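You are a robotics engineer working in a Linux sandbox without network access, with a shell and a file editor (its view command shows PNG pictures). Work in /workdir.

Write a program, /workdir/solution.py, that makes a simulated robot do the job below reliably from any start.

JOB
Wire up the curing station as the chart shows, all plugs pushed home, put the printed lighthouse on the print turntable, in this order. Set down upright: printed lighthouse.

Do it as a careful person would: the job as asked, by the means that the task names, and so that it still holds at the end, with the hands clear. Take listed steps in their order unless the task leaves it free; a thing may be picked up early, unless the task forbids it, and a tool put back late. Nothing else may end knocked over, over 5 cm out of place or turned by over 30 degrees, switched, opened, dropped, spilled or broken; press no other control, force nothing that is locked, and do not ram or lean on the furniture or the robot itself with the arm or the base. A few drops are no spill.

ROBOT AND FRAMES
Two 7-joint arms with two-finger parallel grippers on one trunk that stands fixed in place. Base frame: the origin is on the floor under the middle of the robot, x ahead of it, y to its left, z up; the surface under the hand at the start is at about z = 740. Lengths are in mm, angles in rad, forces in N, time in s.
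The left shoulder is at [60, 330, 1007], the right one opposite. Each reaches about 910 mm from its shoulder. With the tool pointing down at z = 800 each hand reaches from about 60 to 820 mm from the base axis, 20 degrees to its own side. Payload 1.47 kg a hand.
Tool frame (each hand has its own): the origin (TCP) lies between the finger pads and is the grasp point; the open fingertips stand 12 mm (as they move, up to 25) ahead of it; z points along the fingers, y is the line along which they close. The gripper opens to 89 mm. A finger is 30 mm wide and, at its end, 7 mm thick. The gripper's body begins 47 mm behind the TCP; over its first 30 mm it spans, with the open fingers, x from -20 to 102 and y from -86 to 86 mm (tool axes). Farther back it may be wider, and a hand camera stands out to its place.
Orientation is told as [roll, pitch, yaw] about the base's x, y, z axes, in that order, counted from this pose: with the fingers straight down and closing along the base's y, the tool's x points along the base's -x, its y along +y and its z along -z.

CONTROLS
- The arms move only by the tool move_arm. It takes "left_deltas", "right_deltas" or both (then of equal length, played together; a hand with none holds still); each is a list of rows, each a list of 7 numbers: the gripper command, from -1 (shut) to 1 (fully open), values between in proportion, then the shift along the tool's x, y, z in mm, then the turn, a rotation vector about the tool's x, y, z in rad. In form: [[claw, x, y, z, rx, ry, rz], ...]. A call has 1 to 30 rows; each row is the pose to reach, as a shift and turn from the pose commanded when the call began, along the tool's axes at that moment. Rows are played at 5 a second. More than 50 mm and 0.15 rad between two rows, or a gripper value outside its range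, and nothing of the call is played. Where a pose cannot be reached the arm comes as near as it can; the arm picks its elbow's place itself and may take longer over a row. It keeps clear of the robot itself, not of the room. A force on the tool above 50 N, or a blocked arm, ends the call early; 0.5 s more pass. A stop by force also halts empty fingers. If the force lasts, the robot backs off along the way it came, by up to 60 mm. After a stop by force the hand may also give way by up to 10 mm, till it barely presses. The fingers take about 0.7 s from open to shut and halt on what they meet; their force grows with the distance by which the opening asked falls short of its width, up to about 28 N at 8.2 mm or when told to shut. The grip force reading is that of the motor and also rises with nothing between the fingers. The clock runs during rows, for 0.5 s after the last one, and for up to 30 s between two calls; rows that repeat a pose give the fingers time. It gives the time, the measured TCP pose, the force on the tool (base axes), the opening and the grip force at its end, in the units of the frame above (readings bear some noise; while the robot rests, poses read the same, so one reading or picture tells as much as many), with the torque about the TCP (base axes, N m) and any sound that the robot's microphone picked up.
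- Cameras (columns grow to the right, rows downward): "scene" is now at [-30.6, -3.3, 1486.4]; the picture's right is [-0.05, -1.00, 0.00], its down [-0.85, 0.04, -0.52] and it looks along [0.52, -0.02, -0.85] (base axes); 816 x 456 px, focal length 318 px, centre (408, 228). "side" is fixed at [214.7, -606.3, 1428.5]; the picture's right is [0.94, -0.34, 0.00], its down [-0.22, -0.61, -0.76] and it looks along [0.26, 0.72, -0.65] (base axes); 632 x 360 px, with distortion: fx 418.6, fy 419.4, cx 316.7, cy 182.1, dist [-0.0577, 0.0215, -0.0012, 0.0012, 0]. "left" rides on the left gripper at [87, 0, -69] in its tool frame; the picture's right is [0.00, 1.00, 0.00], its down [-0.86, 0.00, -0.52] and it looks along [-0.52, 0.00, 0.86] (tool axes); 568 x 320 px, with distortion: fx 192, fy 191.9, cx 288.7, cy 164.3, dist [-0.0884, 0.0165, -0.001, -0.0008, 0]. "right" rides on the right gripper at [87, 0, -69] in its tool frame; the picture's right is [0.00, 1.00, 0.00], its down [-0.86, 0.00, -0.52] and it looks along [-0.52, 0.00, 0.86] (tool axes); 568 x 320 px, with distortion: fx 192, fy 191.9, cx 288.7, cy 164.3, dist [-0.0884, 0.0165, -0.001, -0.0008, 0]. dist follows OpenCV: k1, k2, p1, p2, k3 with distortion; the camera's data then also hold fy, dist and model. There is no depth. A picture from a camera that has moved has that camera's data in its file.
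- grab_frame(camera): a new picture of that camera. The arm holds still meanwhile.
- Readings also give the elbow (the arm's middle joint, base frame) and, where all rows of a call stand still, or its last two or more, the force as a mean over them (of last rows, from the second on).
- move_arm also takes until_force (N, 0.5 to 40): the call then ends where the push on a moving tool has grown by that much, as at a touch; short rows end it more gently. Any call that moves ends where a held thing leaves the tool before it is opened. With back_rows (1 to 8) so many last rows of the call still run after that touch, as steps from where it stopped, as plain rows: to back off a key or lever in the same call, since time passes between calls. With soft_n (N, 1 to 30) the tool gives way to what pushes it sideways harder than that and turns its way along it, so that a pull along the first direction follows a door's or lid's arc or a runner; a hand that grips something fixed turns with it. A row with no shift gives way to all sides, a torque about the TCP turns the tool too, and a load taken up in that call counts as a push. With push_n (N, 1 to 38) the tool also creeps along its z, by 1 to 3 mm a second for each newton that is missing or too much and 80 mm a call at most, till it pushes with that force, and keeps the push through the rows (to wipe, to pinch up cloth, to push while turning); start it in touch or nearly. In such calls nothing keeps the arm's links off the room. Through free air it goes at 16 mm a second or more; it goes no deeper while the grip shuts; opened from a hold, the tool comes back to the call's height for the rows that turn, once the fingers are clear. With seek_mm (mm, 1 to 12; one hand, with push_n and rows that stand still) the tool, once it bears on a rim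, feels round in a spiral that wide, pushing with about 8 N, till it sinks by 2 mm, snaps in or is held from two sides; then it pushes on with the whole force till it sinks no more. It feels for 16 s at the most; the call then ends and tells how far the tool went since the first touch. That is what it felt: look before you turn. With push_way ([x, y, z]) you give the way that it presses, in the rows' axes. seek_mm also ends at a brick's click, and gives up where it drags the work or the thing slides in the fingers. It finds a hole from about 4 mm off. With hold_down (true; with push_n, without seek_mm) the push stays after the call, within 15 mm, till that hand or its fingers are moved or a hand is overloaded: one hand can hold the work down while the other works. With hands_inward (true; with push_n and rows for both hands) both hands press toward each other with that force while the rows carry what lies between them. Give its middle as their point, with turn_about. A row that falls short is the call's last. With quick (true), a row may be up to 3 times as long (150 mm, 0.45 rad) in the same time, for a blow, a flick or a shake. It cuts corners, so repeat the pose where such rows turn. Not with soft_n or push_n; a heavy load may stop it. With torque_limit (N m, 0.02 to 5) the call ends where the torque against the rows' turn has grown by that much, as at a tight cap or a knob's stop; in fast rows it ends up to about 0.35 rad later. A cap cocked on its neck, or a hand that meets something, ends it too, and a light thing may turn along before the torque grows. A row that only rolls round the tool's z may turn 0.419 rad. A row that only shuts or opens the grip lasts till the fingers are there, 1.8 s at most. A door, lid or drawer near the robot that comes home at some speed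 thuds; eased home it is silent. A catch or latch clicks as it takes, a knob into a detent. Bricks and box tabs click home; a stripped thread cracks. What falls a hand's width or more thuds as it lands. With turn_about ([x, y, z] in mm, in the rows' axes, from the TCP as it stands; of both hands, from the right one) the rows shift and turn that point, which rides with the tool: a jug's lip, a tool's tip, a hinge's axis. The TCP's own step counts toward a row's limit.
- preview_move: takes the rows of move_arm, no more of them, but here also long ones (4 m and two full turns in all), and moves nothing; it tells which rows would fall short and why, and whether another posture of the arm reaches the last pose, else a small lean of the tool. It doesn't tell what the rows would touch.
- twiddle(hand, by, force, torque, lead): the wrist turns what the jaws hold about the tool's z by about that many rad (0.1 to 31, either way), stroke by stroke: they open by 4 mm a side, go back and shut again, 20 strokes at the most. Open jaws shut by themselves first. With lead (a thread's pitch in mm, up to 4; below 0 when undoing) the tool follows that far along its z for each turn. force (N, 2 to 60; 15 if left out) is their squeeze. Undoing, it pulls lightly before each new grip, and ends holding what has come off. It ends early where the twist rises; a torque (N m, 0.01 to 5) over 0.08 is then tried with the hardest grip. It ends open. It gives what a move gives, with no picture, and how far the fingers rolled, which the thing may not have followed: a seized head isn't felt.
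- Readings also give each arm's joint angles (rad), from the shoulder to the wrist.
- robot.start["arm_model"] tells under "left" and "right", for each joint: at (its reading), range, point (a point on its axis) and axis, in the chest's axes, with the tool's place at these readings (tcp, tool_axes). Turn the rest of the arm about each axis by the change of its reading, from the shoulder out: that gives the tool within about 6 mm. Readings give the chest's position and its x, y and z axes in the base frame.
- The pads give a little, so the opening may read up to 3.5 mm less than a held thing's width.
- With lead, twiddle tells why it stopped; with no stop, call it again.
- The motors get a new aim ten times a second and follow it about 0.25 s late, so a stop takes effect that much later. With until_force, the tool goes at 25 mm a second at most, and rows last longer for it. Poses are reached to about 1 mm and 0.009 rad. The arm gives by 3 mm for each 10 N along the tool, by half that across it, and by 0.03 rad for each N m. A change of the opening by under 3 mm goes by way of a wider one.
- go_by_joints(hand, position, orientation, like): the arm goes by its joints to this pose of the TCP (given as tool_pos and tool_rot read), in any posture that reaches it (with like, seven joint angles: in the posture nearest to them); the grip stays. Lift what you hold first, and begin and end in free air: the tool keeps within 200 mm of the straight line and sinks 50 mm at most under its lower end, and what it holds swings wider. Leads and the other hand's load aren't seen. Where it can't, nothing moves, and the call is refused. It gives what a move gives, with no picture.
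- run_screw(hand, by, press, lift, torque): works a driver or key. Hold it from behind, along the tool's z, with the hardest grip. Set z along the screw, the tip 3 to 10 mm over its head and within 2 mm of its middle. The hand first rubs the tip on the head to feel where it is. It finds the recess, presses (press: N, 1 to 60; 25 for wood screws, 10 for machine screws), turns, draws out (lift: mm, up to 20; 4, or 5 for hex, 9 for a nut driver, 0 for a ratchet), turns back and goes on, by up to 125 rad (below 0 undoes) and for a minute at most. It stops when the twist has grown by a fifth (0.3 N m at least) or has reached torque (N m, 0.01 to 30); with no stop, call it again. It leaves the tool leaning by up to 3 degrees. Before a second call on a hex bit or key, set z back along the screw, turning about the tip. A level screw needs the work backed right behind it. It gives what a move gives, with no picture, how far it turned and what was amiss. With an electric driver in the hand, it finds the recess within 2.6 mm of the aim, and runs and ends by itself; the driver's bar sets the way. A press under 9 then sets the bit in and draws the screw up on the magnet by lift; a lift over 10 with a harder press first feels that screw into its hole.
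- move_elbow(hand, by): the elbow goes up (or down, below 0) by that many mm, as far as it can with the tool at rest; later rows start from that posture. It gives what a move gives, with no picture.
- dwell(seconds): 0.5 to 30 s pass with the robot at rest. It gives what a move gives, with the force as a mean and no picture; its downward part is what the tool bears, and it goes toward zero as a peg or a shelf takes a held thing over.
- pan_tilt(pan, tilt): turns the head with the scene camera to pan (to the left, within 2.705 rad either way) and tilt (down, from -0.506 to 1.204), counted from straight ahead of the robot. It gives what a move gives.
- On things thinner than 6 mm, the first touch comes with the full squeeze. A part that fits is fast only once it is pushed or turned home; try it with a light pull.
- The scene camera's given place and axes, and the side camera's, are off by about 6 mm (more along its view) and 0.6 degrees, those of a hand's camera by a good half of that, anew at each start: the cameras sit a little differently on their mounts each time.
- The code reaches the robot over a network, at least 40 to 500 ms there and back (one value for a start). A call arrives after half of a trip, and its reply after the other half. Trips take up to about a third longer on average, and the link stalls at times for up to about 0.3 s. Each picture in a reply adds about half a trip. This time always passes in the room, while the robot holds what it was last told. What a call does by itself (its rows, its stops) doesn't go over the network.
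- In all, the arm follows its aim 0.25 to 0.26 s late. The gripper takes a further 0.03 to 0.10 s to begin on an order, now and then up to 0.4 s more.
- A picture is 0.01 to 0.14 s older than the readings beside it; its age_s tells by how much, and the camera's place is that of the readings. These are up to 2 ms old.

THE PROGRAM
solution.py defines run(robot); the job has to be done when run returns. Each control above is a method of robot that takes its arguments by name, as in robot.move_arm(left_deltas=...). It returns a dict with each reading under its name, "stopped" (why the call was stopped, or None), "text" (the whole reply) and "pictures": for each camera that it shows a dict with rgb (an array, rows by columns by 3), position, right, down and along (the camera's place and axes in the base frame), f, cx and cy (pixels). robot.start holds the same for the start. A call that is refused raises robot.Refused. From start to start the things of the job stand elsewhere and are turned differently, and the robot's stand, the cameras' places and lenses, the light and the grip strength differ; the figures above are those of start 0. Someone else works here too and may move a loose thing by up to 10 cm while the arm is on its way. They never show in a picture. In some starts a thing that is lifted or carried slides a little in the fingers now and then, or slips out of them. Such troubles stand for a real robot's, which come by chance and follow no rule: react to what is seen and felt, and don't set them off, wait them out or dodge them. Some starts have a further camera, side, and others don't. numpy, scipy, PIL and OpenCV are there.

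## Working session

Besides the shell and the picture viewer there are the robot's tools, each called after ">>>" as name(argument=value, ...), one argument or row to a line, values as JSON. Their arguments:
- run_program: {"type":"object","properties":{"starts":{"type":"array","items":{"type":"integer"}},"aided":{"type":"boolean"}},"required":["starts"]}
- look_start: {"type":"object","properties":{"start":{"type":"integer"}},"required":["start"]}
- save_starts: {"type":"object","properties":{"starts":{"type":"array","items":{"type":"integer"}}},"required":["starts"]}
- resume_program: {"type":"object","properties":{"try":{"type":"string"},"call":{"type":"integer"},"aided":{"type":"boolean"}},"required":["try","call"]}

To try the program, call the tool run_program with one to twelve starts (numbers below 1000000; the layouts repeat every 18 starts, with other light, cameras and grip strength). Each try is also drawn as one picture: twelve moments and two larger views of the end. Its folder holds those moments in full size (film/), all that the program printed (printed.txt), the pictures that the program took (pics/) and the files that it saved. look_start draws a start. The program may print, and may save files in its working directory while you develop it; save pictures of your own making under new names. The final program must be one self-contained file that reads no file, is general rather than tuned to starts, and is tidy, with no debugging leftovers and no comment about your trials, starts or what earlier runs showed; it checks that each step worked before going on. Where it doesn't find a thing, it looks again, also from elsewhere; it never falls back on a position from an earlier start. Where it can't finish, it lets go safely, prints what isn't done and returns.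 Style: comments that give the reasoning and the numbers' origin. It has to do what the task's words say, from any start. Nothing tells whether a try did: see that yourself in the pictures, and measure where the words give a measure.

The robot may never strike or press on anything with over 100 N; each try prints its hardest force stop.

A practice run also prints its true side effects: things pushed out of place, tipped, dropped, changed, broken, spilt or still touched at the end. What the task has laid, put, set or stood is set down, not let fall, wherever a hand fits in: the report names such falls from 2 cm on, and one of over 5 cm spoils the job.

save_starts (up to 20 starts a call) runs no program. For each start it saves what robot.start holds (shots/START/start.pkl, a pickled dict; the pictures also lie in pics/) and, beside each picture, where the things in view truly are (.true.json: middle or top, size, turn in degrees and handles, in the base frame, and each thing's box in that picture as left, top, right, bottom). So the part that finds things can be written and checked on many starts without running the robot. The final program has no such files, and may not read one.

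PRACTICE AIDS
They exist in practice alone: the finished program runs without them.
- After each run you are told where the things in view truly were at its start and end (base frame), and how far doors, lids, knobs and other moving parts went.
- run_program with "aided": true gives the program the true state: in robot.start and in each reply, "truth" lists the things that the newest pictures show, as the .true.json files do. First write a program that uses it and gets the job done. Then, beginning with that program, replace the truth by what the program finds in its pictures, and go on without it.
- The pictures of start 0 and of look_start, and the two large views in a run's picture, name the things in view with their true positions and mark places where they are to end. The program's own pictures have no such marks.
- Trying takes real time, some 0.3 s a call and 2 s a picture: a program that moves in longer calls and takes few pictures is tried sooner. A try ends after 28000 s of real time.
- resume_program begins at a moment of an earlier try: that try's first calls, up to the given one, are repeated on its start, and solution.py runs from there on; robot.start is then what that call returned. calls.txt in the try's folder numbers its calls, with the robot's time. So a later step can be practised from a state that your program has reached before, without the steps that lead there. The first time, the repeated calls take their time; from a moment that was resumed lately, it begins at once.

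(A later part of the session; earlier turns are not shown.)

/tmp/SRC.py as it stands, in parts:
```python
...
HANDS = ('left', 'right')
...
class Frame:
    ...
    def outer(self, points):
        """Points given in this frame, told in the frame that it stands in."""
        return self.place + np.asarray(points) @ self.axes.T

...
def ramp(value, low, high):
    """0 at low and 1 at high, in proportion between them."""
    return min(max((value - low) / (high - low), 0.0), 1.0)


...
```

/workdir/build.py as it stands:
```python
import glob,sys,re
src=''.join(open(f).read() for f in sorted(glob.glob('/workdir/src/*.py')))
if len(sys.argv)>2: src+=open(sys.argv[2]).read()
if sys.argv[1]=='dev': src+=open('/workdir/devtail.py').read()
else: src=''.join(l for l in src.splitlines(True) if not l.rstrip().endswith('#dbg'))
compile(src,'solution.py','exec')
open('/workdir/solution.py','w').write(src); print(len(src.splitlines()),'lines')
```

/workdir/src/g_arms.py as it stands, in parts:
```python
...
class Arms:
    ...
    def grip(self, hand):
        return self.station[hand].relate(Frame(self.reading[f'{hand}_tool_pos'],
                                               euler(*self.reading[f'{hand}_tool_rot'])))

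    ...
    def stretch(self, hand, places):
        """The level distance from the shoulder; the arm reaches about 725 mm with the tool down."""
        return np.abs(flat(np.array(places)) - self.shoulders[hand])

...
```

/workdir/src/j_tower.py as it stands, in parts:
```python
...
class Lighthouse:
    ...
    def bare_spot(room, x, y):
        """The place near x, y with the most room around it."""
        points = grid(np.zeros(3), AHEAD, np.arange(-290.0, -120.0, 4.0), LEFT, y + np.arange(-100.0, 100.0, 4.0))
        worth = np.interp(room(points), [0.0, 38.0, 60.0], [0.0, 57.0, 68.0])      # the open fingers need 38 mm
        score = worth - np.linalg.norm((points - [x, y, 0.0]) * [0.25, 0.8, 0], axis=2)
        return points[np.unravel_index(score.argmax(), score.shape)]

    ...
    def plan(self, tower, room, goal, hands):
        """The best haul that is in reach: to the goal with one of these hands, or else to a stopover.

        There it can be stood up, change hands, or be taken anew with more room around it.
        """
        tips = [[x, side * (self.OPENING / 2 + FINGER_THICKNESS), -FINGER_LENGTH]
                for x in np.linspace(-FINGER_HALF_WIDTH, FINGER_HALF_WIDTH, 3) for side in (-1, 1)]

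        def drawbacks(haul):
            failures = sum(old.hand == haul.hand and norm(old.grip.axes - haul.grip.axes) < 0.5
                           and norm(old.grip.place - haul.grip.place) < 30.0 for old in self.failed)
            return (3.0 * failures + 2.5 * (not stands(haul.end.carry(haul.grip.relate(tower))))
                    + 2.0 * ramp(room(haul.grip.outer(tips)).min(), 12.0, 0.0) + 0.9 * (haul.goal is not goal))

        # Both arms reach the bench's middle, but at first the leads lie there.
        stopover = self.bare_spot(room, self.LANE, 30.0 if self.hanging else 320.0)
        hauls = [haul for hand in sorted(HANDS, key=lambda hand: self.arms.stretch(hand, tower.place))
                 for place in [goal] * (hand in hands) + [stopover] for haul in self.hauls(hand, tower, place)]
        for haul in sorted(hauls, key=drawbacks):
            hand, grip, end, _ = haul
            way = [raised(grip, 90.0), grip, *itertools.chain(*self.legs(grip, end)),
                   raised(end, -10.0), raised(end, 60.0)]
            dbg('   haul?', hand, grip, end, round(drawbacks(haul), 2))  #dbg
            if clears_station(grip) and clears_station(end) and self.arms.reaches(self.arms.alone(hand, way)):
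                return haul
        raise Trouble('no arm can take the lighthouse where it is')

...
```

```bash
cd /workdir && python3 - <<'E'
p='src/j_tower.py'; s=open(p).read()
s=s.replace('''        stopover = self.bare_spot(room, self.LANE, 30.0 if self.hanging else 320.0)
''','''        stopover = self.bare_spot(room, self.LANE, 30.0) if self.hanging else self.bare_spot(room, -160.0, 320.0)
''')
open(p,'w').write(s)
E
python3 build.py dev e4.py && cat src/f_grasp.py src/h_plan.py
```

```text
2084 lines
# ---------------------------------------------------------------- planning a grasp
# A grip frame has its origin at the TCP; unturned, the fingers point down, close along y, and the
# hand camera is behind (-x).  The narrowly opened fingertips end this far below the TCP.
FINGER_LENGTH, FINGER_HALF_WIDTH, FINGER_THICKNESS = 24.7, 15.0, 7.0
TIPS_BEHIND = 5.0           # of a plug's middle, so that its nose stands 3 mm out of the fingers
DEEP, SHALLOW = 1.4, 4.8    # fingertips over the bench; the second clears a 3.6 mm cable
PLUG_OPENING = 24.0
# The hand bulges 46 mm forward above the fingers, so it leans back while it plugs in: a little to
# miss the fan, which stands 25 mm behind the fronts, and more for the lamp's panel, flush with them.
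LEAN, LAMP_LEAN, LAMP_Y = 0.12, 0.35, DEVICE_Y[3]

# The fingers come down at the entry and close at the grip; covered: a cable lies over the nose.
Grasp = namedtuple('Grasp', 'cost opening entry grip covered')


def lean_at(y):
    return LAMP_LEAN if y == LAMP_Y else LEAN


def grip_frame(place, yaw=0.0, lean=0.0):
    """With lean the fingertips point forward, away from the camera."""
    return Frame(place, euler(0.0, -lean, yaw))


def shifted(frame, by):
    return Frame(frame.place + by, frame.axes)


def raised(frame, by):
    return shifted(frame, by * UP)


def at_height(frame, z):
    return raised(frame, z - frame.place[2])


def tip_drop(lean):
    """How far the fingers' lowest corner lies under the TCP."""
    return FINGER_LENGTH * np.cos(lean) + FINGER_HALF_WIDTH * abs(np.sin(lean))


def plug_grip(plug, lean):
    """The grip that takes in nearly the whole height of a plug's body."""
    return plug.carry(grip_frame([-TIPS_BEHIND - FINGER_LENGTH * np.sin(lean), 0.0,
                                  DEEP - PLUG_HALF_WIDTH + tip_drop(lean)], 0.0, lean))


def grip_for(target, held):
    """The grip frame that brings a thing, held as given, to the target frame."""
    return target.carry(held.relate(Frame()))


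def clears_station(grip):
    """Whether fingers, knuckles, body and camera stay off the boxes and what stands on them."""
    points = [[x, side * y, z] for side in (-1, 1) for x, y, z in (
        (15, 21, -25), (-15, 21, -25), (18, 36, 20), (-18, 36, 20), (20, 55, 47), (-20, 55, 47),
        (25, 65, 77), (-25, 65, 77), (46, 15, 85), (40, 45, 110), (-102, 45, 47), (-110, 45, 80))]
    x, y, z = grip.outer(points).T
    # The boxes are 70 high, knob and plates 82, fan and lamp 165.
    boxes = (np.abs(y) < 350) & ((x > -2) & (z < 72) | (x > 12) & (z < 84))
    tall = (x > 22) & (np.abs(y - 170) < 55) | (x > 0) & (np.abs(y + 315) < 40)
    return not np.any(boxes | tall & (z < 165))


class Surroundings:
    """What lies round a plug, mapped along and across it: flat on the bench, and raised."""
    STEP = 1.5
    ALONG, ACROSS = np.arange(-90.0, 90.1, STEP), np.arange(-30.0, 30.1, STEP)

    def __init__(self, views, colour, plug):
        self.plug = plug
        ground = level_frame(*plug.place[:2], max(plug.place[2] - PLUG_HALF_WIDTH, 0.0), plug.yaw)
        levels = [ground.outer(grid(z * UP, AHEAD, self.ALONG, LEFT, self.ACROSS)) for z in np.arange(2.0, 45.0, 3.0)]
        layers = np.array([agreed(views, COLOURS, level, plug) for level in levels])
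        foreign = np.delete(layers[4:], list(COLOURS).index(colour), 1)     # higher than the plug itself
        self.low, self.high, self.foreign = (ndimage.uniform_filter(part.max((0, 1)), 2)
                                             for part in (layers[:2], layers[2:], foreign))

    def grasp(self, lean, backwards=False):
        """The best way for the fingers to get round the plug.

        They come down where nothing raised lies under them and slide along the plug, which pushes a
        cable that lies over it out of the way.  They pass over cables that are flat on the bench.
        """
        way = -1 if backwards else 1
        low, high = self.low[::way, ::way], self.high[::way, ::way]
        # A cable that runs between the fingers would be lifted with the plug.
        between = self.foreign[::way, np.abs(self.ACROSS) < 10].max(1)
        covered = high[(self.ALONG > 0) & (self.ALONG < 30)][:, np.abs(self.ACROSS) < 14].max() > 0.3
        # The footprint of a fingertip, with 1 to 2 mm to spare all round.
        size = round((2 * FINGER_HALF_WIDTH + 4) / self.STEP), round((FINGER_THICKNESS + 1) / self.STEP)
        low, high = ndimage.maximum_filter(low, size), ndimage.maximum_filter(high, size)
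        high = np.maximum(high, ndimage.uniform_filter1d(between, size[0] // 2)[:, None])
        tilt = way * np.clip(self.plug.rise, -0.2, 0.2)
        grip = plug_grip(Frame(self.plug.place, euler(0.0, -tilt, self.plug.yaw + np.pi * backwards)), lean)

        def under_fingers(layer, slide, aside, opening):
            across = aside + np.array([-0.5, 0.5]) * (opening + FINGER_THICKNESS)
            return float(layer[np.searchsorted(self.ALONG + self.STEP / 2, slide - TIPS_BEHIND),
                               np.searchsorted(self.ACROSS + self.STEP / 2, across)].max())

        def frame_at(slide, aside, tips):
            frame = shifted(grip, euler(0.0, 0.0, grip.yaw) @ [slide, aside, 0.0])
            return at_height(frame, max(grip.place[2], tips + tip_drop(grip.rise)))

        best = Grasp(np.inf, PLUG_OPENING, grip, grip, covered)
        for slide in np.arange(-60.0, 55.0, 3.0):
            end = np.clip(slide, -6.0, 0.0)
            if not (clears_station(frame_at(slide, 0.0, DEEP)) and clears_station(frame_at(end, 0.0, DEEP))):
                continue
            for opening, aside in ((PLUG_OPENING, 0.0), (20.0, 0.0), (PLUG_OPENING, -2.5), (PLUG_OPENING, 2.5)):
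                blocked = np.clip(under_fingers(high, slide, aside, opening) - 0.2, 0, 0.3) / 0.3
                flat = slide == end and max(under_fingers(low, slide, aside, opening), blocked) < 0.25
                tips = DEEP if flat else SHALLOW
                # Steeply leaning fingers that are also shallow would hold little more than an edge.
                cost = (4.0 * blocked + abs(slide) / 60 + 0.6 * (slide != end)
                        + 0.1 * (aside != 0 or opening < PLUG_OPENING) + 1.5 * (lean > LEAN and not flat))
                if cost < best.cost:
                    best = Grasp(cost, opening, frame_at(slide, aside, tips), frame_at(end, 0.0, tips),
                                 covered or (slide < end and blocked < 0.3))
        return best


# ---------------------------------------------------------------- planning the order of moves
# A plug that is merely carried hooks its lead into any that lies on top of it, so such a lead is
# lifted right off the bench, which draws its other plug out.  Finished leads hang over the places
# where the others lie, so some plugs are first laid farther back.  Costs are counted in moves.
Plug = namedtuple('Plug', 'place yaw seated')       # the place is complex, as seen from above
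# End 0 belongs in the left socket.  A lifted lead's other plug is let down at the landing, else that is None.
Move = namedtuple('Move', 'colour end goal landing')
Tangle = namedtuple('Tangle', 'lays covers')        # covers[a, b]: how often lead a passes under lead b

# The cable as an elastic rod, fitted to measured courses.  At rest it has two straight legs and turns
# by half a circle over its middle 9 links; two joints at each end lie within the plug.
REST_TURN = np.pi * np.clip((np.arange(LINKS) - 13) / 9, 0, 1)
JOINTS = np.diff(np.eye(LINKS), axis=0)
STIFFNESS = (JOINTS.T @ np.diag([50.0] * 2 + [1.0] * (LINKS - 5) + [50.0] * 2) @ JOINTS
             + np.diag([1e3] + [0] * (LINKS - 1)))      # the first link is held
FRICTION = 5e-4             # on a loose plug's three points, as against a joint's stiffness
LINKS_BEFORE = np.tri(LINKS + 1, LINKS, -1)
GIRTH = np.array([PLUG_HALF_WIDTH] * 3 + [CABLE_RADIUS] * (LINKS - 5) + [PLUG_HALF_WIDTH] * 3)


def ramp(value, low, high):
    """0 at low and 1 at high, in proportion between them."""
    return min(max((value - low) / (high - low), 0.0), 1.0)


def crowding(course, place, part=slice(None)):
    """What a lead near a plug adds to the cost of taking it: the fingers need 20 mm, and courses are foretold to 20."""
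    return 6.0 * ramp((np.abs(course - place) - GIRTH)[part].min(), 52.0, 8.0) ** 2


def strain(end, place, other):
    """The cost of two plugs of one lead lying crossed, or so far apart that one drags the other."""
    return (3.0 * ramp((1 - 2 * end) * (place - other).imag, 55.0, -60.0)
            + 10.0 * ramp(abs(place - other), 260.0, 400.0) ** 1.5)


def inward(hand, yaw):
    """The cost of a turn of the wrist: it turns little inward, and the long way round twists the lead."""
    return 3.0 * ramp(-SIDE[hand] * yaw, 0.6, 1.6)


def splayed(end, place, other):
    """A plug on the bench as its cable wants it: square to the line to the other plug, and turned outward."""
    way = 1 - 2 * end
    return Plug(place, np.angle(-1j * way * (place - other)) + way * 0.6 * ramp(abs(place - other), 65.0, 250.0), False)


class Lay:
    """One lead, as seen or as foretold."""

    def __init__(self, plugs, course):
        self.plugs, self.course = plugs, course
        self.loose = [end for end in (0, 1) if not plugs[end].seated]
        # A plug is also hard to take beside its own cable, or askew just before the boxes.
        self.awkward = [crowding(course, plug.place, part)
                        + 3.0 * ramp(plug.place.real + 30.0 * abs(plug.yaw), -45.0, -15.0)
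                        for plug, part in zip(plugs, (slice(9, None), slice(-9)))]


@functools.lru_cache(20000)
def foretold(end, goal, other):
    """How a lead lies once one plug is at its goal: it bends as little as the hold on the other plug allows."""
    way, nose = 1 - 2 * end, goal.place + PLUG_HALF_LENGTH * np.exp(1j * goal.yaw)
    anchors = other.place + PLUG_HALF_LENGTH * np.exp(1j * other.yaw) * np.arange(-1, 2)
    rest = headings = goal.yaw + np.pi + way * REST_TURN
    for _ in range(7):
        links = LEAD_LENGTH / LINKS * np.exp(1j * headings)
        slip, levers = nose + LINKS_BEFORE[-3:] @ links - anchors, LINKS_BEFORE[-3:] * 1j * links
        pulls = levers.conj().T * (1.0 if other.seated else FRICTION) / np.hypot(np.abs(slip), 14.0)
        step = np.linalg.solve(STIFFNESS + (pulls @ levers).real, STIFFNESS @ (rest - headings) - (pulls @ slip).real)
        headings = headings + step * min(1.0, 0.7 / (np.abs(step).max() + 1e-9))
    course = nose + LINKS_BEFORE @ (LEAD_LENGTH / LINKS * np.exp(1j * headings))
    return Lay((goal, other if other.seated else Plug(course[-2], wrap(headings[-1]), False))[::way], course[::way])


@functools.lru_cache(200000)
def meeting(lay, other):
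    """How often two leads cross, and how the other crowds each plug of the first."""
    return len(crossings(lay.course, other.course)), *(crowding(other.course, plug.place) for plug in lay.plugs)


class Planner:
    """Finds moves that hook no leads together and leave no plug buried, by looking a few moves ahead."""
    DEPTH, WIDTH = 3, 8
    LIFT = 0.8              # a lifted lead lands less exactly than a carried plug
    SNAG = 0.8              # for each lead that it may take along on its way out
    HOOK = 5.0              # for each lead that a carried plug's cable passes under
    SPOTS = [complex(x, y) for x in (-75, -120, -165, -205, -235) for y in range(-300, 301, 30)]

    def __init__(self, survey, shoulders, shifts):
        self.shoulders, self.shifts = shoulders, shifts
        lays, self.goals = {}, {}
        for colour, course in survey.courses.items():
            sockets = survey.sockets[colour]
            lays[colour] = Lay(tuple(Plug(flat(plug.place), plug.yaw, y in survey.filled)
                                     for plug, y in zip(survey.plugs[colour], sockets)), flat(course))
            self.goals[colour] = foretold(0, *(Plug(flat(seat(y).place), 0.0, True) for y in sockets))
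        self.start = Tangle(lays, {pair: len(links) for pair, links in survey.below.items()})
        self.handling = functools.lru_cache(None)(self.handling)

    # ------------------------------------------------------------ what a tangle will cost
    def handling(self, plug, goal):
        """The cost of a move for the better arm; each reaches about 725 mm from its shoulder."""
        return 1.0 + min(3.0 * ramp(max(abs(plug.place - at), abs(goal.place - at)), 700.0, 800.0)
                         + max(inward(hand, plug.yaw), inward(hand, goal.yaw)) for hand, at in self.shoulders.items())

    def finishing(self, tangle, colour, done):
        """What it will cost to plug in one lead after those that are done."""
        lay, goal = tangle.lays[colour], self.goals[colour]
        others = [(name, self.goals[name] if name in done else other)
                  for name, other in tangle.lays.items() if name != colour]
        covers = sum(meeting(lay, other)[0] if name in done else tangle.covers[colour, name] for name, other in others)
        costs = [self.handling(lay.plugs[end], goal.plugs[end]) + lay.awkward[end]
                 + sum(meeting(lay, other)[1 + end] for _, other in others) for end in lay.loose]
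        carried = sum(costs) + self.HOOK * covers
        if len(costs) == 1:
            return carried
        carried += min(strain(end, goal.plugs[end].place, lay.plugs[1 - end].place) for end in lay.loose)
        return min(carried, min(costs) + 1.5 + self.LIFT + self.SNAG * covers)

    def outlook(self, tangle):
        """The cost of the rest, if the leads are plugged in one after the other in the best order."""
        unfinished = frozenset(colour for colour, lay in tangle.lays.items() if lay.loose)

        @functools.lru_cache(None)
        def rest(done):
            return min((self.finishing(tangle, colour, done) + rest(done | {colour})
                        for colour in unfinished - done), default=0.0)

        return rest(frozenset())

    # ------------------------------------------------------------ the moves
    def moves(self, lay, colour, end):
        socket, other = self.goals[colour].plugs[end], lay.plugs[1 - end].place
        yield Move(colour, end, socket, None)
        for spot in self.SPOTS:
            if strain(end, spot, other) < 0.8 and abs(spot - lay.plugs[end].place) > 30.0:
                yield Move(colour, end, splayed(end, spot, other), None)
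            if len(lay.loose) == 2 and spot.real < -100.0:      # a dangling plug is kept well off the boxes
                if strain(end, socket.place, spot) < 0.8:
                    yield Move(colour, end, socket, splayed(1 - end, spot, socket.place))
                beside = spot + 100j * (1 - 2 * end)
                yield Move(colour, end, splayed(end, beside, spot), splayed(1 - end, spot, beside))

    def after(self, tangle, move):
        """The cost of a move, but for that of the grasp, and the tangle that it leaves."""
        colour, end, goal, landing = move
        old, covers = tangle.lays[colour], dict(tangle.covers)
        partner = landing or old.plugs[1 - end]
        new = foretold(end, goal, partner)
        cost = self.handling(old.plugs[end], goal) + strain(end, goal.place, partner.place) + self.LIFT * bool(landing)
        # Things stand beside the leads' part of the bench, and what hangs over its edge cannot be seen.
        cost += 3.0 * ramp(np.abs(new.course.imag).max(), 310.0, 360.0) + ramp(new.course.real.min(), -310.0, -550.0)
        # Let down far behind the other plug, a cable may topple the wrong way and form a loop.
        cost += 2.0 * ramp((partner.place - goal.place).real, 70.0, 220.0)
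        # A lead that has been shifted about before has evidently gained less from it than was foretold.
        cost += 0.0 if goal.seated else 0.1 + 0.4 * self.shifts[colour]
        for name, other in tangle.lays.items():
            if name != colour:
                cost += 0.4 * sum(meeting(new, other)[1 + loose] for loose in new.loose)
                cost += (self.SNAG if landing else self.HOOK) * covers[colour, name]
                covers[name, colour] = meeting(new, other)[0]
                covers[colour, name] *= not landing
        return cost, Tangle({**tangle.lays, colour: new}, covers)

    @staticmethod
    def grasp_cost(tangle, move):
        lay = tangle.lays[move.colour]
        return lay.awkward[move.end] + sum(meeting(lay, other)[1 + move.end]
                                           for other in tangle.lays.values() if other is not lay)

    def spot_instead(self, move):
        """Where on the bench to lay a plug that has not gone into its socket."""
        _, tangle = self.after(self.start, move)
        outcomes = {other.goal: self.after(tangle, other) for other in self.moves(tangle.lays[move.colour], *move[:2])}
        costs = {goal: cost + self.outlook(after) + abs(goal.place - move.goal.place) / 200
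                 for goal, (cost, after) in outcomes.items() if not goal.seated}
        return min(costs, key=costs.get, default=Plug(move.goal.place - 90.0, 0.0, False))

    def plan(self, first_cost):
        """The best series of moves; first_cost tells what the grasp for a first move costs."""
        beam = [(0.0, 0.0, (), self.start)]
        for _ in range(self.DEPTH):
            best = {}
            for total, spent, moves, tangle in beam:
                options = [move for colour, lay in tangle.lays.items()
                           for end in lay.loose for move in self.moves(lay, colour, end)]
                if not options:
                    best[moves] = (total, spent, moves, tangle)
                for move in options:
                    cost, after = self.after(tangle, move)
                    cost += spent + (self.grasp_cost(tangle, move) if moves else first_cost(move))
                    rest = self.outlook(after)
                    cost += 0.05 * rest         # the worst is not to be put off
                    # Plans that differ only in their spots or their order would crowd out all others.
                    kind = tuple(sorted((*step[:2], step.goal.seated) for step in moves + (move,)))
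                    if cost + rest < best.get(kind, (np.inf,))[0]:
                        best[kind] = (cost + rest, cost, moves + (move,), after)
            beam = sorted(best.values(), key=lambda plan: plan[0])[:self.WIDTH]
        dbg_plan(beam)  #dbg
        return beam[0][2] if beam else ()
```

>>> run_program(
  starts=[15,13,4,9],
  aided=true,
)

```text
start 15: the program ran to its end; ended at 416 s after 228 calls; force stops 0; side effects: none; picture: runs/028_start15/film.png
truly, at the start (base frame, mm): red lead middle [360.0, 147.0, 743.0]; red plug middle [479.0, 166.0, 747.0], turned -97.0 degrees; red plug middle [471.0, 100.0, 747.0], turned -97.0 degrees; green lead middle [329.0, -166.0, 743.0]; green plug middle [450.0, -163.0, 747.0], turned -105.0 degrees; green plug middle [433.0, -227.0, 747.0], turned -105.0 degrees; blue lead middle [358.0, 314.0, 743.0]; blue plug middle [479.0, 314.0, 747.0], turned -106.0 degrees; blue plug middle [460.0, 251.0, 747.0], turned -106.0 degrees; yellow lead middle [367.0, -20.0, 743.0]; yellow plug middle [487.0, -28.0, 747.0], turned -109.0 degrees; yellow plug middle [465.0, -90.0, 747.0], turned -109.0 degrees; printed lighthouse middle [344.0, 415.0, 770.0], turned -93.0 degrees; print turntable top [576.0, -105.0, 816.0], turned -90.0 degrees; enamel pot middle [278.0, 530.0, 761.0], turned -90.0 degrees; red tape gun middle [462.0, 549.0, 769.0], turned 10.0 degrees
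truly, at the end (base frame, mm): red lead middle [360.0, 147.0, 743.0]; red plug middle [479.0, 166.0, 747.0], turned -97.0 degrees; red plug middle [471.0, 100.0, 747.0], turned -97.0 degrees; green lead middle [329.0, -166.0, 743.0]; green plug middle [450.0, -163.0, 747.0], turned -105.0 degrees; green plug middle [433.0, -227.0, 747.0], turned -105.0 degrees; blue lead middle [358.0, 314.0, 743.0]; blue plug middle [479.0, 314.0, 747.0], turned -106.0 degrees; blue plug middle [460.0, 251.0, 747.0], turned -106.0 degrees; yellow lead middle [367.0, -20.0, 743.0]; yellow plug middle [487.0, -28.0, 747.0], turned -109.0 degrees; yellow plug middle [465.0, -90.0, 747.0], turned -109.0 degrees; printed lighthouse middle [575.0, -104.0, 846.0], turned -48.0 degrees; print turntable top [576.0, -105.0, 816.0], turned -90.0 degrees; short mould wall middle [319.0, -395.0, 773.0], turned -90.0 degrees; short mould wall middle [365.0, -395.0, 773.0], turned -90.0 degrees
laid (-199.6 328.9 15.2 y56 r-4)
stowed (-189.5 385.1 0.0 y0 r90)
laid (-227.0 276.5 15.8 y57 r-4)
stowed (-189.7 384.9 0.0 y0 r90)
laid (-92.5 291.9 15.2 y129 r-4)
stowed (-189.1 384.0 0.0 y0 r90)
True
cpu 24 s, wall 56:25 +760

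start 13: the program ran to its end; ended at 338 s after 203 calls; force stops 0; side effects: none; picture: runs/028_start13/film.png
truly, at the start (base frame, mm): red lead middle [352.0, -30.0, 743.0]; red plug middle [444.0, 48.0, 747.0], turned -65.0 degrees; red plug middle [471.0, -11.0, 747.0], turned -65.0 degrees; green lead middle [344.0, -249.0, 744.0]; green plug middle [464.0, -264.0, 747.0], turned -113.0 degrees; green plug middle [438.0, -325.0, 747.0], turned -113.0 degrees; blue lead middle [343.0, 157.0, 743.0]; blue plug middle [460.0, 185.0, 747.0], turned -92.0 degrees; blue plug middle [457.0, 119.0, 747.0], turned -92.0 degrees; yellow lead middle [393.0, -211.0, 743.0]; yellow plug middle [496.0, -147.0, 747.0], turned -76.0 degrees; yellow plug middle [513.0, -211.0, 747.0], turned -76.0 degrees; printed lighthouse middle [349.0, 69.0, 770.0], turned -111.0 degrees; print turntable top [576.0, -255.0, 816.0], turned -90.0 degrees; wiring chart middle [762.0, -37.0, 873.0], turned -91.0 degrees; red tape gun middle [462.0, 399.0, 769.0], turned 10.0 degrees
truly, at the end (base frame, mm): red lead middle [352.0, -30.0, 743.0]; red plug middle [444.0, 48.0, 747.0], turned -65.0 degrees; red plug middle [471.0, -11.0, 747.0], turned -65.0 degrees; green lead middle [344.0, -249.0, 744.0]; green plug middle [464.0, -264.0, 747.0], turned -113.0 degrees; green plug middle [438.0, -325.0, 747.0], turned -113.0 degrees; blue lead middle [343.0, 157.0, 743.0]; blue plug middle [460.0, 185.0, 747.0], turned -92.0 degrees; blue plug middle [457.0, 119.0, 747.0], turned -92.0 degrees; yellow lead middle [393.0, -211.0, 743.0]; yellow plug middle [496.0, -147.0, 747.0], turned -76.0 degrees; yellow plug middle [513.0, -211.0, 747.0], turned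 -76.0 degrees; printed lighthouse middle [577.0, -253.0, 846.0], turned 20.0 degrees; print turntable top [576.0, -255.0, 816.0], turned -90.0 degrees; enamel pot middle [278.0, 380.0, 761.0], turned -90.0 degrees; enamel pot middle [273.0, 460.0, 761.0], turned -90.0 degrees
laid (-235.4 317.6 16.2 y-7 r-4)
stowed (-188.9 390.0 -0.0 y0 r90)
laid (-184.8 303.0 15.1 y43 r-4)
stowed (-190.7 383.9 -0.0 y0 r90)
laid (-102.0 358.6 15.9 y-106 r-4)
stowed (-189.4 385.2 0.0 y0 r90)
True
cpu 23 s, wall 56:25 +616

start 4: the program ran to its end; ended at 382 s after 317 calls; force stops 0; side effects: none; picture: runs/028_start4/film.png
truly, at the start (base frame, mm): red lead middle [311.0, 103.0, 743.0]; red plug middle [430.0, 80.0, 747.0], turned -117.0 degrees; red plug middle [400.0, 21.0, 747.0], turned -117.0 degrees; green lead middle [346.0, -203.0, 743.0]; green plug middle [449.0, -141.0, 747.0], turned -75.0 degrees; green plug middle [466.0, -205.0, 747.0], turned -75.0 degrees; blue lead middle [388.0, 303.0, 743.0]; blue plug middle [503.0, 267.0, 747.0], turned -123.0 degrees; blue plug middle [467.0, 212.0, 747.0], turned -123.0 degrees; yellow lead middle [348.0, 6.0, 743.0]; yellow plug middle [469.0, -21.0, 747.0], turned -126.0 degrees; yellow plug middle [430.0, -74.0, 747.0], turned -126.0 degrees; printed lighthouse middle [380.0, 169.0, 770.0], turned -149.0 degrees; print turntable top [576.0, -155.0, 816.0], turned -90.0 degrees; long mould wall middle [457.0, -445.0, 773.0], turned -90.0 degrees; long mould wall middle [411.0, -445.0, 773.0], turned -90.0 degrees
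truly, at the end (base frame, mm): red lead middle [311.0, 103.0, 743.0]; red plug middle [430.0, 80.0, 747.0], turned -117.0 degrees; red plug middle [400.0, 21.0, 747.0], turned -118.0 degrees; green lead middle [346.0, -203.0, 743.0]; green plug middle [449.0, -141.0, 747.0], turned -75.0 degrees; green plug middle [466.0, -205.0, 747.0], turned -75.0 degrees; blue lead middle [387.0, 303.0, 743.0]; blue plug middle [503.0, 267.0, 747.0], turned -123.0 degrees; blue plug middle [467.0, 212.0, 747.0], turned -123.0 degrees; yellow lead middle [345.0, 4.0, 743.0]; yellow plug middle [466.0, -20.0, 747.0], turned -122.0 degrees; yellow plug middle [430.0, -74.0, 747.0], turned -126.0 degrees; printed lighthouse middle [577.0, -153.0, 846.0], turned -175.0 degrees; print turntable top [576.0, -155.0, 816.0], turned -90.0 degrees; short mould wall middle [319.0, -445.0, 773.0], turned -90.0 degrees; short mould wall middle [365.0, -445.0, 773.0], turned -90.0 degrees
laid (-251.8 351.2 16.1 y-57 r-4)
stowed (-192.6 392.5 -0.0 y0 r90)
laid (-159.6 340.1 15.4 y55 r-4)
Trying anew: no arm can take the lighthouse where it is.
Trying anew: no arm can take the lighthouse where it is.
Trying anew: no arm can take the lighthouse where it is.
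Trying anew: no arm can take the lighthouse where it is.
exp the lighthouse could not be moved
Trying anew: no arm can take the lighthouse where it is.
Trying anew: no arm can take the lighthouse where it is.
Trying anew: no arm can take the lighthouse where it is.
Trying anew: no arm can take the lighthouse where it is.
exp the lighthouse could not be moved
Trying anew: the hand met something beside the lighthouse.
True
cpu 35 s, wall 56:25 +930

start 9: the program ran to its end; ended at 387 s after 225 calls; force stops 0; side effects: none; picture: runs/028_start9/film.png
truly, at the start (base frame, mm): red lead middle [259.0, 121.0, 743.0]; red plug middle [373.0, 161.0, 747.0], turned -86.0 degrees; red plug middle [377.0, 95.0, 747.0], turned -86.0 degrees; green lead middle [294.0, -128.0, 743.0]; green plug middle [413.0, -106.0, 747.0], turned -96.0 degrees; green plug middle [406.0, -172.0, 747.0], turned -96.0 degrees; blue lead middle [329.0, 296.0, 743.0]; blue plug middle [449.0, 284.0, 747.0], turned -112.0 degrees; blue plug middle [424.0, 222.0, 747.0], turned -112.0 degrees; yellow lead middle [309.0, -35.0, 743.0]; yellow plug middle [405.0, 38.0, 747.0], turned -68.0 degrees; yellow plug middle [429.0, -23.0, 747.0], turned -68.0 degrees; printed lighthouse middle [369.0, 384.0, 770.0], turned -177.0 degrees; print turntable top [576.0, -105.0, 816.0], turned -90.0 degrees; red tape gun middle [462.0, 549.0, 769.0], turned 10.0 degrees; enamel pot middle [278.0, 530.0, 761.0], turned -90.0 degrees
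truly, at the end (base frame, mm): red lead middle [259.0, 121.0, 743.0]; red plug middle [373.0, 161.0, 747.0], turned -86.0 degrees; red plug middle [377.0, 95.0, 747.0], turned -86.0 degrees; green lead middle [294.0, -128.0, 743.0]; green plug middle [413.0, -106.0, 747.0], turned -96.0 degrees; green plug middle [406.0, -172.0, 747.0], turned -96.0 degrees; blue lead middle [329.0, 296.0, 743.0]; blue plug middle [449.0, 284.0, 747.0], turned -112.0 degrees; blue plug middle [424.0, 222.0, 747.0], turned -112.0 degrees; yellow lead middle [309.0, -35.0, 743.0]; yellow plug middle [405.0, 38.0, 747.0], turned -68.0 degrees; yellow plug middle [429.0, -23.0, 747.0], turned -68.0 degrees; printed lighthouse middle [575.0, -106.0, 846.0], turned 160.0 degrees; print turntable top [576.0, -105.0, 816.0], turned -90.0 degrees; short mould wall middle [319.0, -395.0, 773.0], turned -90.0 degrees; short mould wall middle [365.0, -395.0, 773.0], turned -90.0 degrees
laid (-222.6 300.3 15.3 y102 r-4)
stowed (-191.2 384.3 -0.0 y0 r90)
laid (-99.3 282.9 15.2 y132 r-4)
stowed (-193.7 388.5 -0.0 y0 r90)
laid (-161.1 368.8 15.6 y-91 r-4)
stowed (-193.1 384.7 0.0 y0 r90)
True
cpu 23 s, wall 56:24 +717
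```

```bash
cd /workdir && grep -n -A1 "haul?\|>> " runs/028_start4/dbg.txt | cut -c1-250 | grep -v "^--" | sed -n 10,60p; grep -n -B12 -A12 "met something" runs/028_start4/dbg.txt | cut -c1-220
```

```text
67-   preview {'right hand would fall short': 'row 13, 14, 15, 16, 17 (row 13: the arm would meet the other arm; short by 3.0 mm and 0.122 rad; another posture of the arm reaches the last pose)'}
68:   haul? left (-228.3 314.7 30.3 y123 r29) (-264.2 326.4 48.9 y74 r-52) 2.68
69-   preview every row is in reach
94:   haul? left (-264.7 324.2 39.3 y0 r7) (-194.0 392.0 39.3 y0 r7) 0.0
95-   preview every row is in reach
120:>> stowed (-192.6 392.5 -0.0 y0 r90)
121-     #82 t143 l to (-230.0 380.0 185.0 y0 r0) -> (-230.5 380.4 184.9 y-0 r0) F [-0.1, 0.7, -0.2] gap 0.0   
146:>> laid (-159.6 340.1 15.4 y55 r-4)
147-     #99 t174 l to (-230.0 380.0 185.0 y0 r0) -> (-230.2 380.1 184.7 y-0 r0) F [-0.2, -0.9, 0.0] gap 0.2   
151:   haul? left (-131.8 379.6 29.4 y55 r-46) (-283.6 312.1 53.7 y-1 r34) 1.21
152-   preview {'left hand would fall short': 'row 24, 25, 26, 27, 28, 29, 30 (row 24: joint 4 at its end (1 is at the shoulder); short by 3.0 mm and 0.122 rad; no clear posture reaches the last pose from here; it does with the tool turned by [-0.297
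153:   haul? left (-131.8 379.6 29.4 y55 r-46) (-283.0 309.4 53.7 y28 r34) 1.21
154-   preview {'left hand would fall short': 'row 23, 24, 25, 26, 27, 28 (row 23: joint 4 at its end (1 is at the shoulder); short by 4.0 mm and 0.14 rad; no clear posture reaches the last pose from here; it does with the tool turned by [-0.122, 0.2
155:   haul? right (-131.8 379.6 29.4 y55 r-46) (-279.6 306.6 53.7 y73 r34) 1.21
156-   preview {'right hand would fall short': 'row 5, 6, 7, 8, 9, 10, 11, 12, 13, 14, 15 (row 5: the arm is stretched; short by 27.0 mm and 0.035 rad; another posture of the arm reaches the last pose)'}
157:   haul? right (-131.8 379.6 29.4 y55 r-46) (-282.0 308.1 53.7 y45 r34) 1.21
158-   preview {'right hand would fall short': 'row 5, 6, 7, 8, 9, 10, 11, 12, 13, 14, 15, 16, 17 (row 5: the arm is stretched; short by 27.0 mm and 0.035 rad; another posture of the arm reaches the last pose)'}
159:   haul? left (-134.6 375.6 30.3 y-125 r29) (-276.0 319.0 49.1 y74 r-52) 1.76
160-   preview {'left hand would fall short': 'row 10, 11, 12, 13, 14, 15, 16, 17, 18, 19, 20, 22, 23, 24, 25 (row 10: joint 2, 7 at its end (1 is at the shoulder); short by 4.0 mm and 2.129 rad; another posture of the arm reaches the last pose)'}
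161:   haul? left (-134.6 375.6 30.3 y-125 r29) (-281.0 318.7 49.1 y115 r-52) 1.76
162-   preview {'left hand would fall short': 'row 10, 11, 12, 13, 14, 15, 16, 17, 18, 19, 20, 21, 22, 23, 24, 25, 26, 27 (row 10: joint 2, 7 at its end (1 is at the shoulder); short by 4.0 mm and 2.129 rad; another posture of the arm reaches the las
163:   haul? right (-134.6 375.6 30.3 y-125 r29) (-276.0 305.0 49.1 y-74 r-52) 1.76
164-   preview {'right hand would fall short': 'row 6, 7, 8, 9, 10, 11, 12, 13, 14, 15, 16, 17, 18, 19 (row 6: the arm is stretched; short by 83.0 mm and 0.227 rad; another posture of the arm reaches the last pose)'}
165:   haul? right (-134.6 375.6 30.3 y-125 r29) (-281.0 305.3 49.1 y-115 r-52) 1.76
166-   preview {'right hand would fall short': 'row 6, 7, 8, 9, 10, 11, 12, 13 (row 6: the arm is stretched; short by 83.0 mm and 0.227 rad; another posture of the arm reaches the last pose)'}
167:   haul? left (-135.8 374.0 27.7 y-125 r7) (-319.3 312.0 28.3 y0 r7) 5.26
168-   preview {'left hand would fall short': 'row 9, 10, 11, 12, 13, 14, 15, 16, 17, 18, 24, 25, 26, 27, 28 (row 9: joint 2, 7 at its end (1 is at the shoulder); short by 4.0 mm and 2.147 rad; no clear posture reaches the last pose from here; it doe
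169:   haul? left (-135.8 374.0 27.7 y-125 r7) (-314.2 292.2 28.3 y29 r7) 5.26
170-   preview {'left hand would fall short': 'row 9, 10, 11, 12, 13, 14, 15, 16, 17, 18, 23, 24, 25, 26 (row 9: joint 2, 7 at its end (1 is at the shoulder); short by 4.0 mm and 2.147 rad; another posture of the arm reaches the last pose)'}
171:   haul? right (-135.8 374.0 27.7 y-125 r7) (-319.3 312.0 28.3 y0 r7) 5.26
172-   preview {'right hand would fall short': 'row 7, 8, 9, 10, 11, 12, 13, 14, 15, 16, 17, 18, 19 (row 7: the arm is stretched; short by 118.0 mm and 0.314 rad; no clear posture reaches the last pose from here; it does with the tool turned by [0.36
173:   haul? right (-135.8 374.0 27.7 y-125 r7) (-314.2 331.8 28.3 y-29 r7) 5.26
174-   preview {'right hand would fall short': 'row 7, 8, 9, 10, 11, 12, 13, 14, 15, 16, 17, 18 (row 7: the arm is stretched; short by 118.0 mm and 0.314 rad; no clear posture reaches the last pose from here; it does with the tool turned by [0.244, 0
175:   haul? left (-136.8 372.5 29.7 y55 r20) (-238.5 311.5 30.3 y-1 r20) 5.28
176-   preview {'left hand would fall short': "row 15, 16, 17, 18, 19, 20, 21 (row 15: the arm would meet the robot's body; short by 2.0 mm and 0.122 rad; another posture of the arm reaches the last pose)"}
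177:   haul? left (-136.8 372.5 29.7 y55 r20) (-243.1 330.5 30.3 y28 r20) 5.28
178-   preview {'left hand would fall short': "row 15, 16, 17, 18, 19 (row 15: the arm would meet the robot's body; short by 7.0 mm and 0.105 rad; another posture of the arm reaches the last pose)"}
179:   haul? right (-136.8 372.5 29.7 y55 r20) (-266.7 349.8 30.3 y73 r20) 5.28
180-   preview {'right hand would fall short': 'row 14 (row 14: the arm would meet the other arm; short by 17.0 mm and 0.017 rad; another posture of the arm reaches the last pose)'}
181:   haul? right (-136.8 372.5 29.7 y55 r20) (-249.9 339.8 30.3 y45 r20) 5.28
182-   preview {'right hand would fall short': 'row 14 (row 14: the arm would meet the other arm; short by 17.0 mm and 0.017 rad; another posture of the arm reaches the last pose)'}
183:>> Trying anew: no arm can take the lighthouse where it is.
184-     #117 t180 l to (-230.0 380.0 185.0 y0 r0) -> (-230.0 380.0 185.6 y-0 r0) F [1.0, -0.1, -0.5] gap 0.2   
188:   haul? left (-131.9 379.7 29.4 y55 r-46) (-283.6 316.0 53.7 y0 r34) 1.21
189-   preview {'left hand would fall short': 'row 24, 25, 26, 27, 28, 29, 30 (row 24: joint 4 at its end (1 is at the shoulder); short by 3.0 mm and 0.122 rad; no clear posture reaches the last pose from here; it does with the tool turned by [-0.314
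190:   haul? left (-131.9 379.7 29.4 y55 r-46) (-282.9 313.3 53.7 y29 r34) 1.21
191-   preview {'left hand would fall short': 'row 23, 24, 25, 26, 27, 28 (row 23: joint 4 at its end (1 is at the shoulder); short by 5.0 mm and 0.14 rad; no clear posture reaches the last pose from here; it does with the tool turned by [-0.122, 0.2
192:   haul? right (-131.9 379.7 29.4 y55 r-46) (-279.6 310.6 53.7 y73 r34) 1.21
193-   preview {'right hand would fall short': 'row 5, 6, 7, 8, 9, 10, 11, 12, 13, 14, 15 (row 5: the arm is stretched; short by 27.0 mm and 0.035 rad; another posture of the arm reaches the last pose)'}
194:   haul? right (-131.9 379.7 29.4 y55 r-46) (-282.0 312.0 53.7 y45 r34) 1.21
195-   preview {'right hand would fall short': 'row 5, 6, 7, 8, 9, 10, 11, 12, 13, 14, 15, 16, 17 (row 5: the arm is stretched; short by 27.0 mm and 0.035 rad; another posture of the arm reaches the last pose)'}
452-      TRUE p(-143.6 364.5 15.3 y-26 r-4)
453-   haul? left (-131.8 379.6 29.4 y55 r-46) (-225.7 34.2 53.7 y-49 r34) 0.91
454-   preview every row is in reach
455-HAUL left (-131.8 379.6 29.4 y55 r-46) (-225.7 34.2 53.7 y-49 r34)
456-     #248 t234 l to (-131.8 379.6 140.0 y55 r-46) -> (-132.2 380.3 140.1 y55 r-46) F [0.5, -0.1, 1.1] gap 40.0   
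457-     #249 t237 l to (-131.8 379.6 84.4 y55 r-46) -> (-131.2 379.8 84.2 y55 r-45) F [-0.1, -0.4, -0.7] gap 40.0 {'until_force': 3.0}  
458-     #250 PIC left
459-   tower (-160.6 340.6 15.4 y55 r-4) 0.87
460-      TRUE p(-143.6 364.5 15.3 y-26 r-4)
461-     #251 t241 l to (-133.0 380.1 29.4 y55 r-46) -> (-133.1 379.0 33.8 y55 r-46) F [-0.7, 0.2, -0.4] gap 40.0 {'until_force': 3.0} stopped in row 12 (left hand): the force on the tool changed by as much as  
462-     #252 t242 l to (-133.1 379.0 33.8 y55 r-46) -> (-133.1 378.9 33.8 y55 r-46) F [0.3, -0.1, 0.3] gap 48.3   
463-     #253 t244 l to (-133.1 378.9 88.8 y55 r-46) -> (-133.6 378.2 87.8 y55 r-46) F [-0.8, -0.8, 0.4] gap 48.3   
464:>> Trying anew: the hand met something beside the lighthouse.
465-     #254 t245 l to (-133.6 378.2 140.0 y55 r-46) -> (-133.9 379.0 141.7 y55 r-46) F [0.3, 0.8, -0.7] gap 48.3   
466-     #255 t249 l to (-100.0 300.0 185.0 y0 r0) -> (-98.7 299.9 184.2 y0 r0) F [0.1, 0.5, 0.6] gap 0.2   
467-     #256 PIC left
468-   tower [((-153.0 351.9 -0.0 y0 r90), 0.66), ((-160.4 341.1 15.2 y55 r-4), 0.91), ((-133.6 378.5 16.6 y-126 r-4), 0.74), ((-134.5 379.3 16.4 y-123 r-4), 0.75), ((36.3 -177.3 76.0 y0 r90), 0.0)]
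469-      TRUE p(-143.6 364.5 15.3 y-26 r-4)
470-   haul? left (-135.4 376.5 30.3 y-125 r29) (-220.0 37.2 49.1 y74 r-52) 0.9
471-   preview {'left hand would fall short': 'row 10, 11, 12, 13, 14, 15, 16, 17, 18, 19, 20 (row 10: joint 2, 7 at its end (1 is at the shoulder); short by 4.0 mm and 2.112 rad; another posture of the arm reaches the l
472-   haul? left (-135.4 376.5 30.3 y-125 r29) (-225.1 36.8 49.1 y115 r-52) 0.9
473-   preview {'left hand would fall short': 'row 10, 11, 12, 13, 14, 15, 16, 17, 18, 19, 20, 21 (row 10: joint 2, 7 at its end (1 is at the shoulder); short by 4.0 mm and 2.112 rad; another posture of the arm reaches t
474-   haul? right (-132.7 380.5 29.4 y55 r-46) (-225.2 25.2 53.7 y56 r34) 0.9
475-   preview {'right hand would fall short': 'row 5, 6, 7, 8, 9, 10, 11, 12 (row 5: the arm is stretched; short by 27.0 mm and 0.035 rad; another posture of the arm reaches the last pose)'}
476-   haul? right (-132.7 380.5 29.4 y55 r-46) (-227.1 27.3 53.7 y27 r34) 0.9
```

```bash
cd /workdir && python3 - <<'E'
p='src/j_tower.py'; s=open(p).read()
old=s[s.index("        # Both arms reach the bench's middle, but at first"):s.index("        for haul in sorted(hauls, key=drawbacks):")]
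new='''        # Both arms reach the bench's middle, but at first the leads lie there.
        stopovers = [self.bare_spot(room, x, y) for x, y in ((-160.0, 320.0), (self.LANE, 30.0))[self.hanging:]]
        hauls = [haul for hand in sorted(HANDS, key=lambda hand: self.arms.stretch(hand, tower.place))
                 for place in [goal] * (hand in hands) + stopovers for haul in self.hauls(hand, tower, place)]
'''
s=s.replace(old,new)
s=s.replace('''                    + 2.0 * ramp(room(haul.grip.outer(tips)).min(), 12.0, 0.0) + 0.9 * (haul.goal is not goal))
''','''                    + 2.0 * ramp(room(haul.grip.outer(tips)).min(), 12.0, 0.0)
                    + (haul.goal is not goal) * (0.9 + 2.0 * ramp(room(haul.goal), 35.0, 15.0)))
''')
open(p,'w').write(s)
E
sed -n 103,132p src/j_tower.py; python3 build.py dev
```

```text
        return way + [Frame([self.LANE, -120.0, way[-1].place[2]], end.axes)], leaving(end)[::-1]

    def plan(self, tower, room, goal, hands):
        """The best haul that is in reach: to the goal with one of these hands, or else to a stopover.

        There it can be stood up, change hands, or be taken anew with more room around it.
        """
        tips = [[x, side * (self.OPENING / 2 + FINGER_THICKNESS), -FINGER_LENGTH]
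                for x in np.linspace(-FINGER_HALF_WIDTH, FINGER_HALF_WIDTH, 3) for side in (-1, 1)]

        def drawbacks(haul):
            failures = sum(old.hand == haul.hand and norm(old.grip.axes - haul.grip.axes) < 0.5
                           and norm(old.grip.place - haul.grip.place) < 30.0 for old in self.failed)
            return (3.0 * failures + 2.5 * (not stands(haul.end.carry(haul.grip.relate(tower))))
                    + 2.0 * ramp(room(haul.grip.outer(tips)).min(), 12.0, 0.0)
                    + (haul.goal is not goal) * (0.9 + 2.0 * ramp(room(haul.goal), 35.0, 15.0)))

        # Both arms reach the bench's middle, but at first the leads lie there.
        stopovers = [self.bare_spot(room, x, y) for x, y in ((-160.0, 320.0), (self.LANE, 30.0))[self.hanging:]]
        hauls = [haul for hand in sorted(HANDS, key=lambda hand: self.arms.stretch(hand, tower.place))
                 for place in [goal] * (hand in hands) + stopovers for haul in self.hauls(hand, tower, place)]
        for haul in sorted(hauls, key=drawbacks):
            hand, grip, end, _ = haul
            way = [raised(grip, 90.0), grip, *itertools.chain(*self.legs(grip, end)),
                   raised(end, -10.0), raised(end, 60.0)]
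            dbg('   haul?', hand, grip, end, round(drawbacks(haul), 2))  #dbg
            if clears_station(grip) and clears_station(end) and self.arms.reaches(self.arms.alone(hand, way)):
                return haul
        raise Trouble('no arm can take the lighthouse where it is')

2051 lines
```

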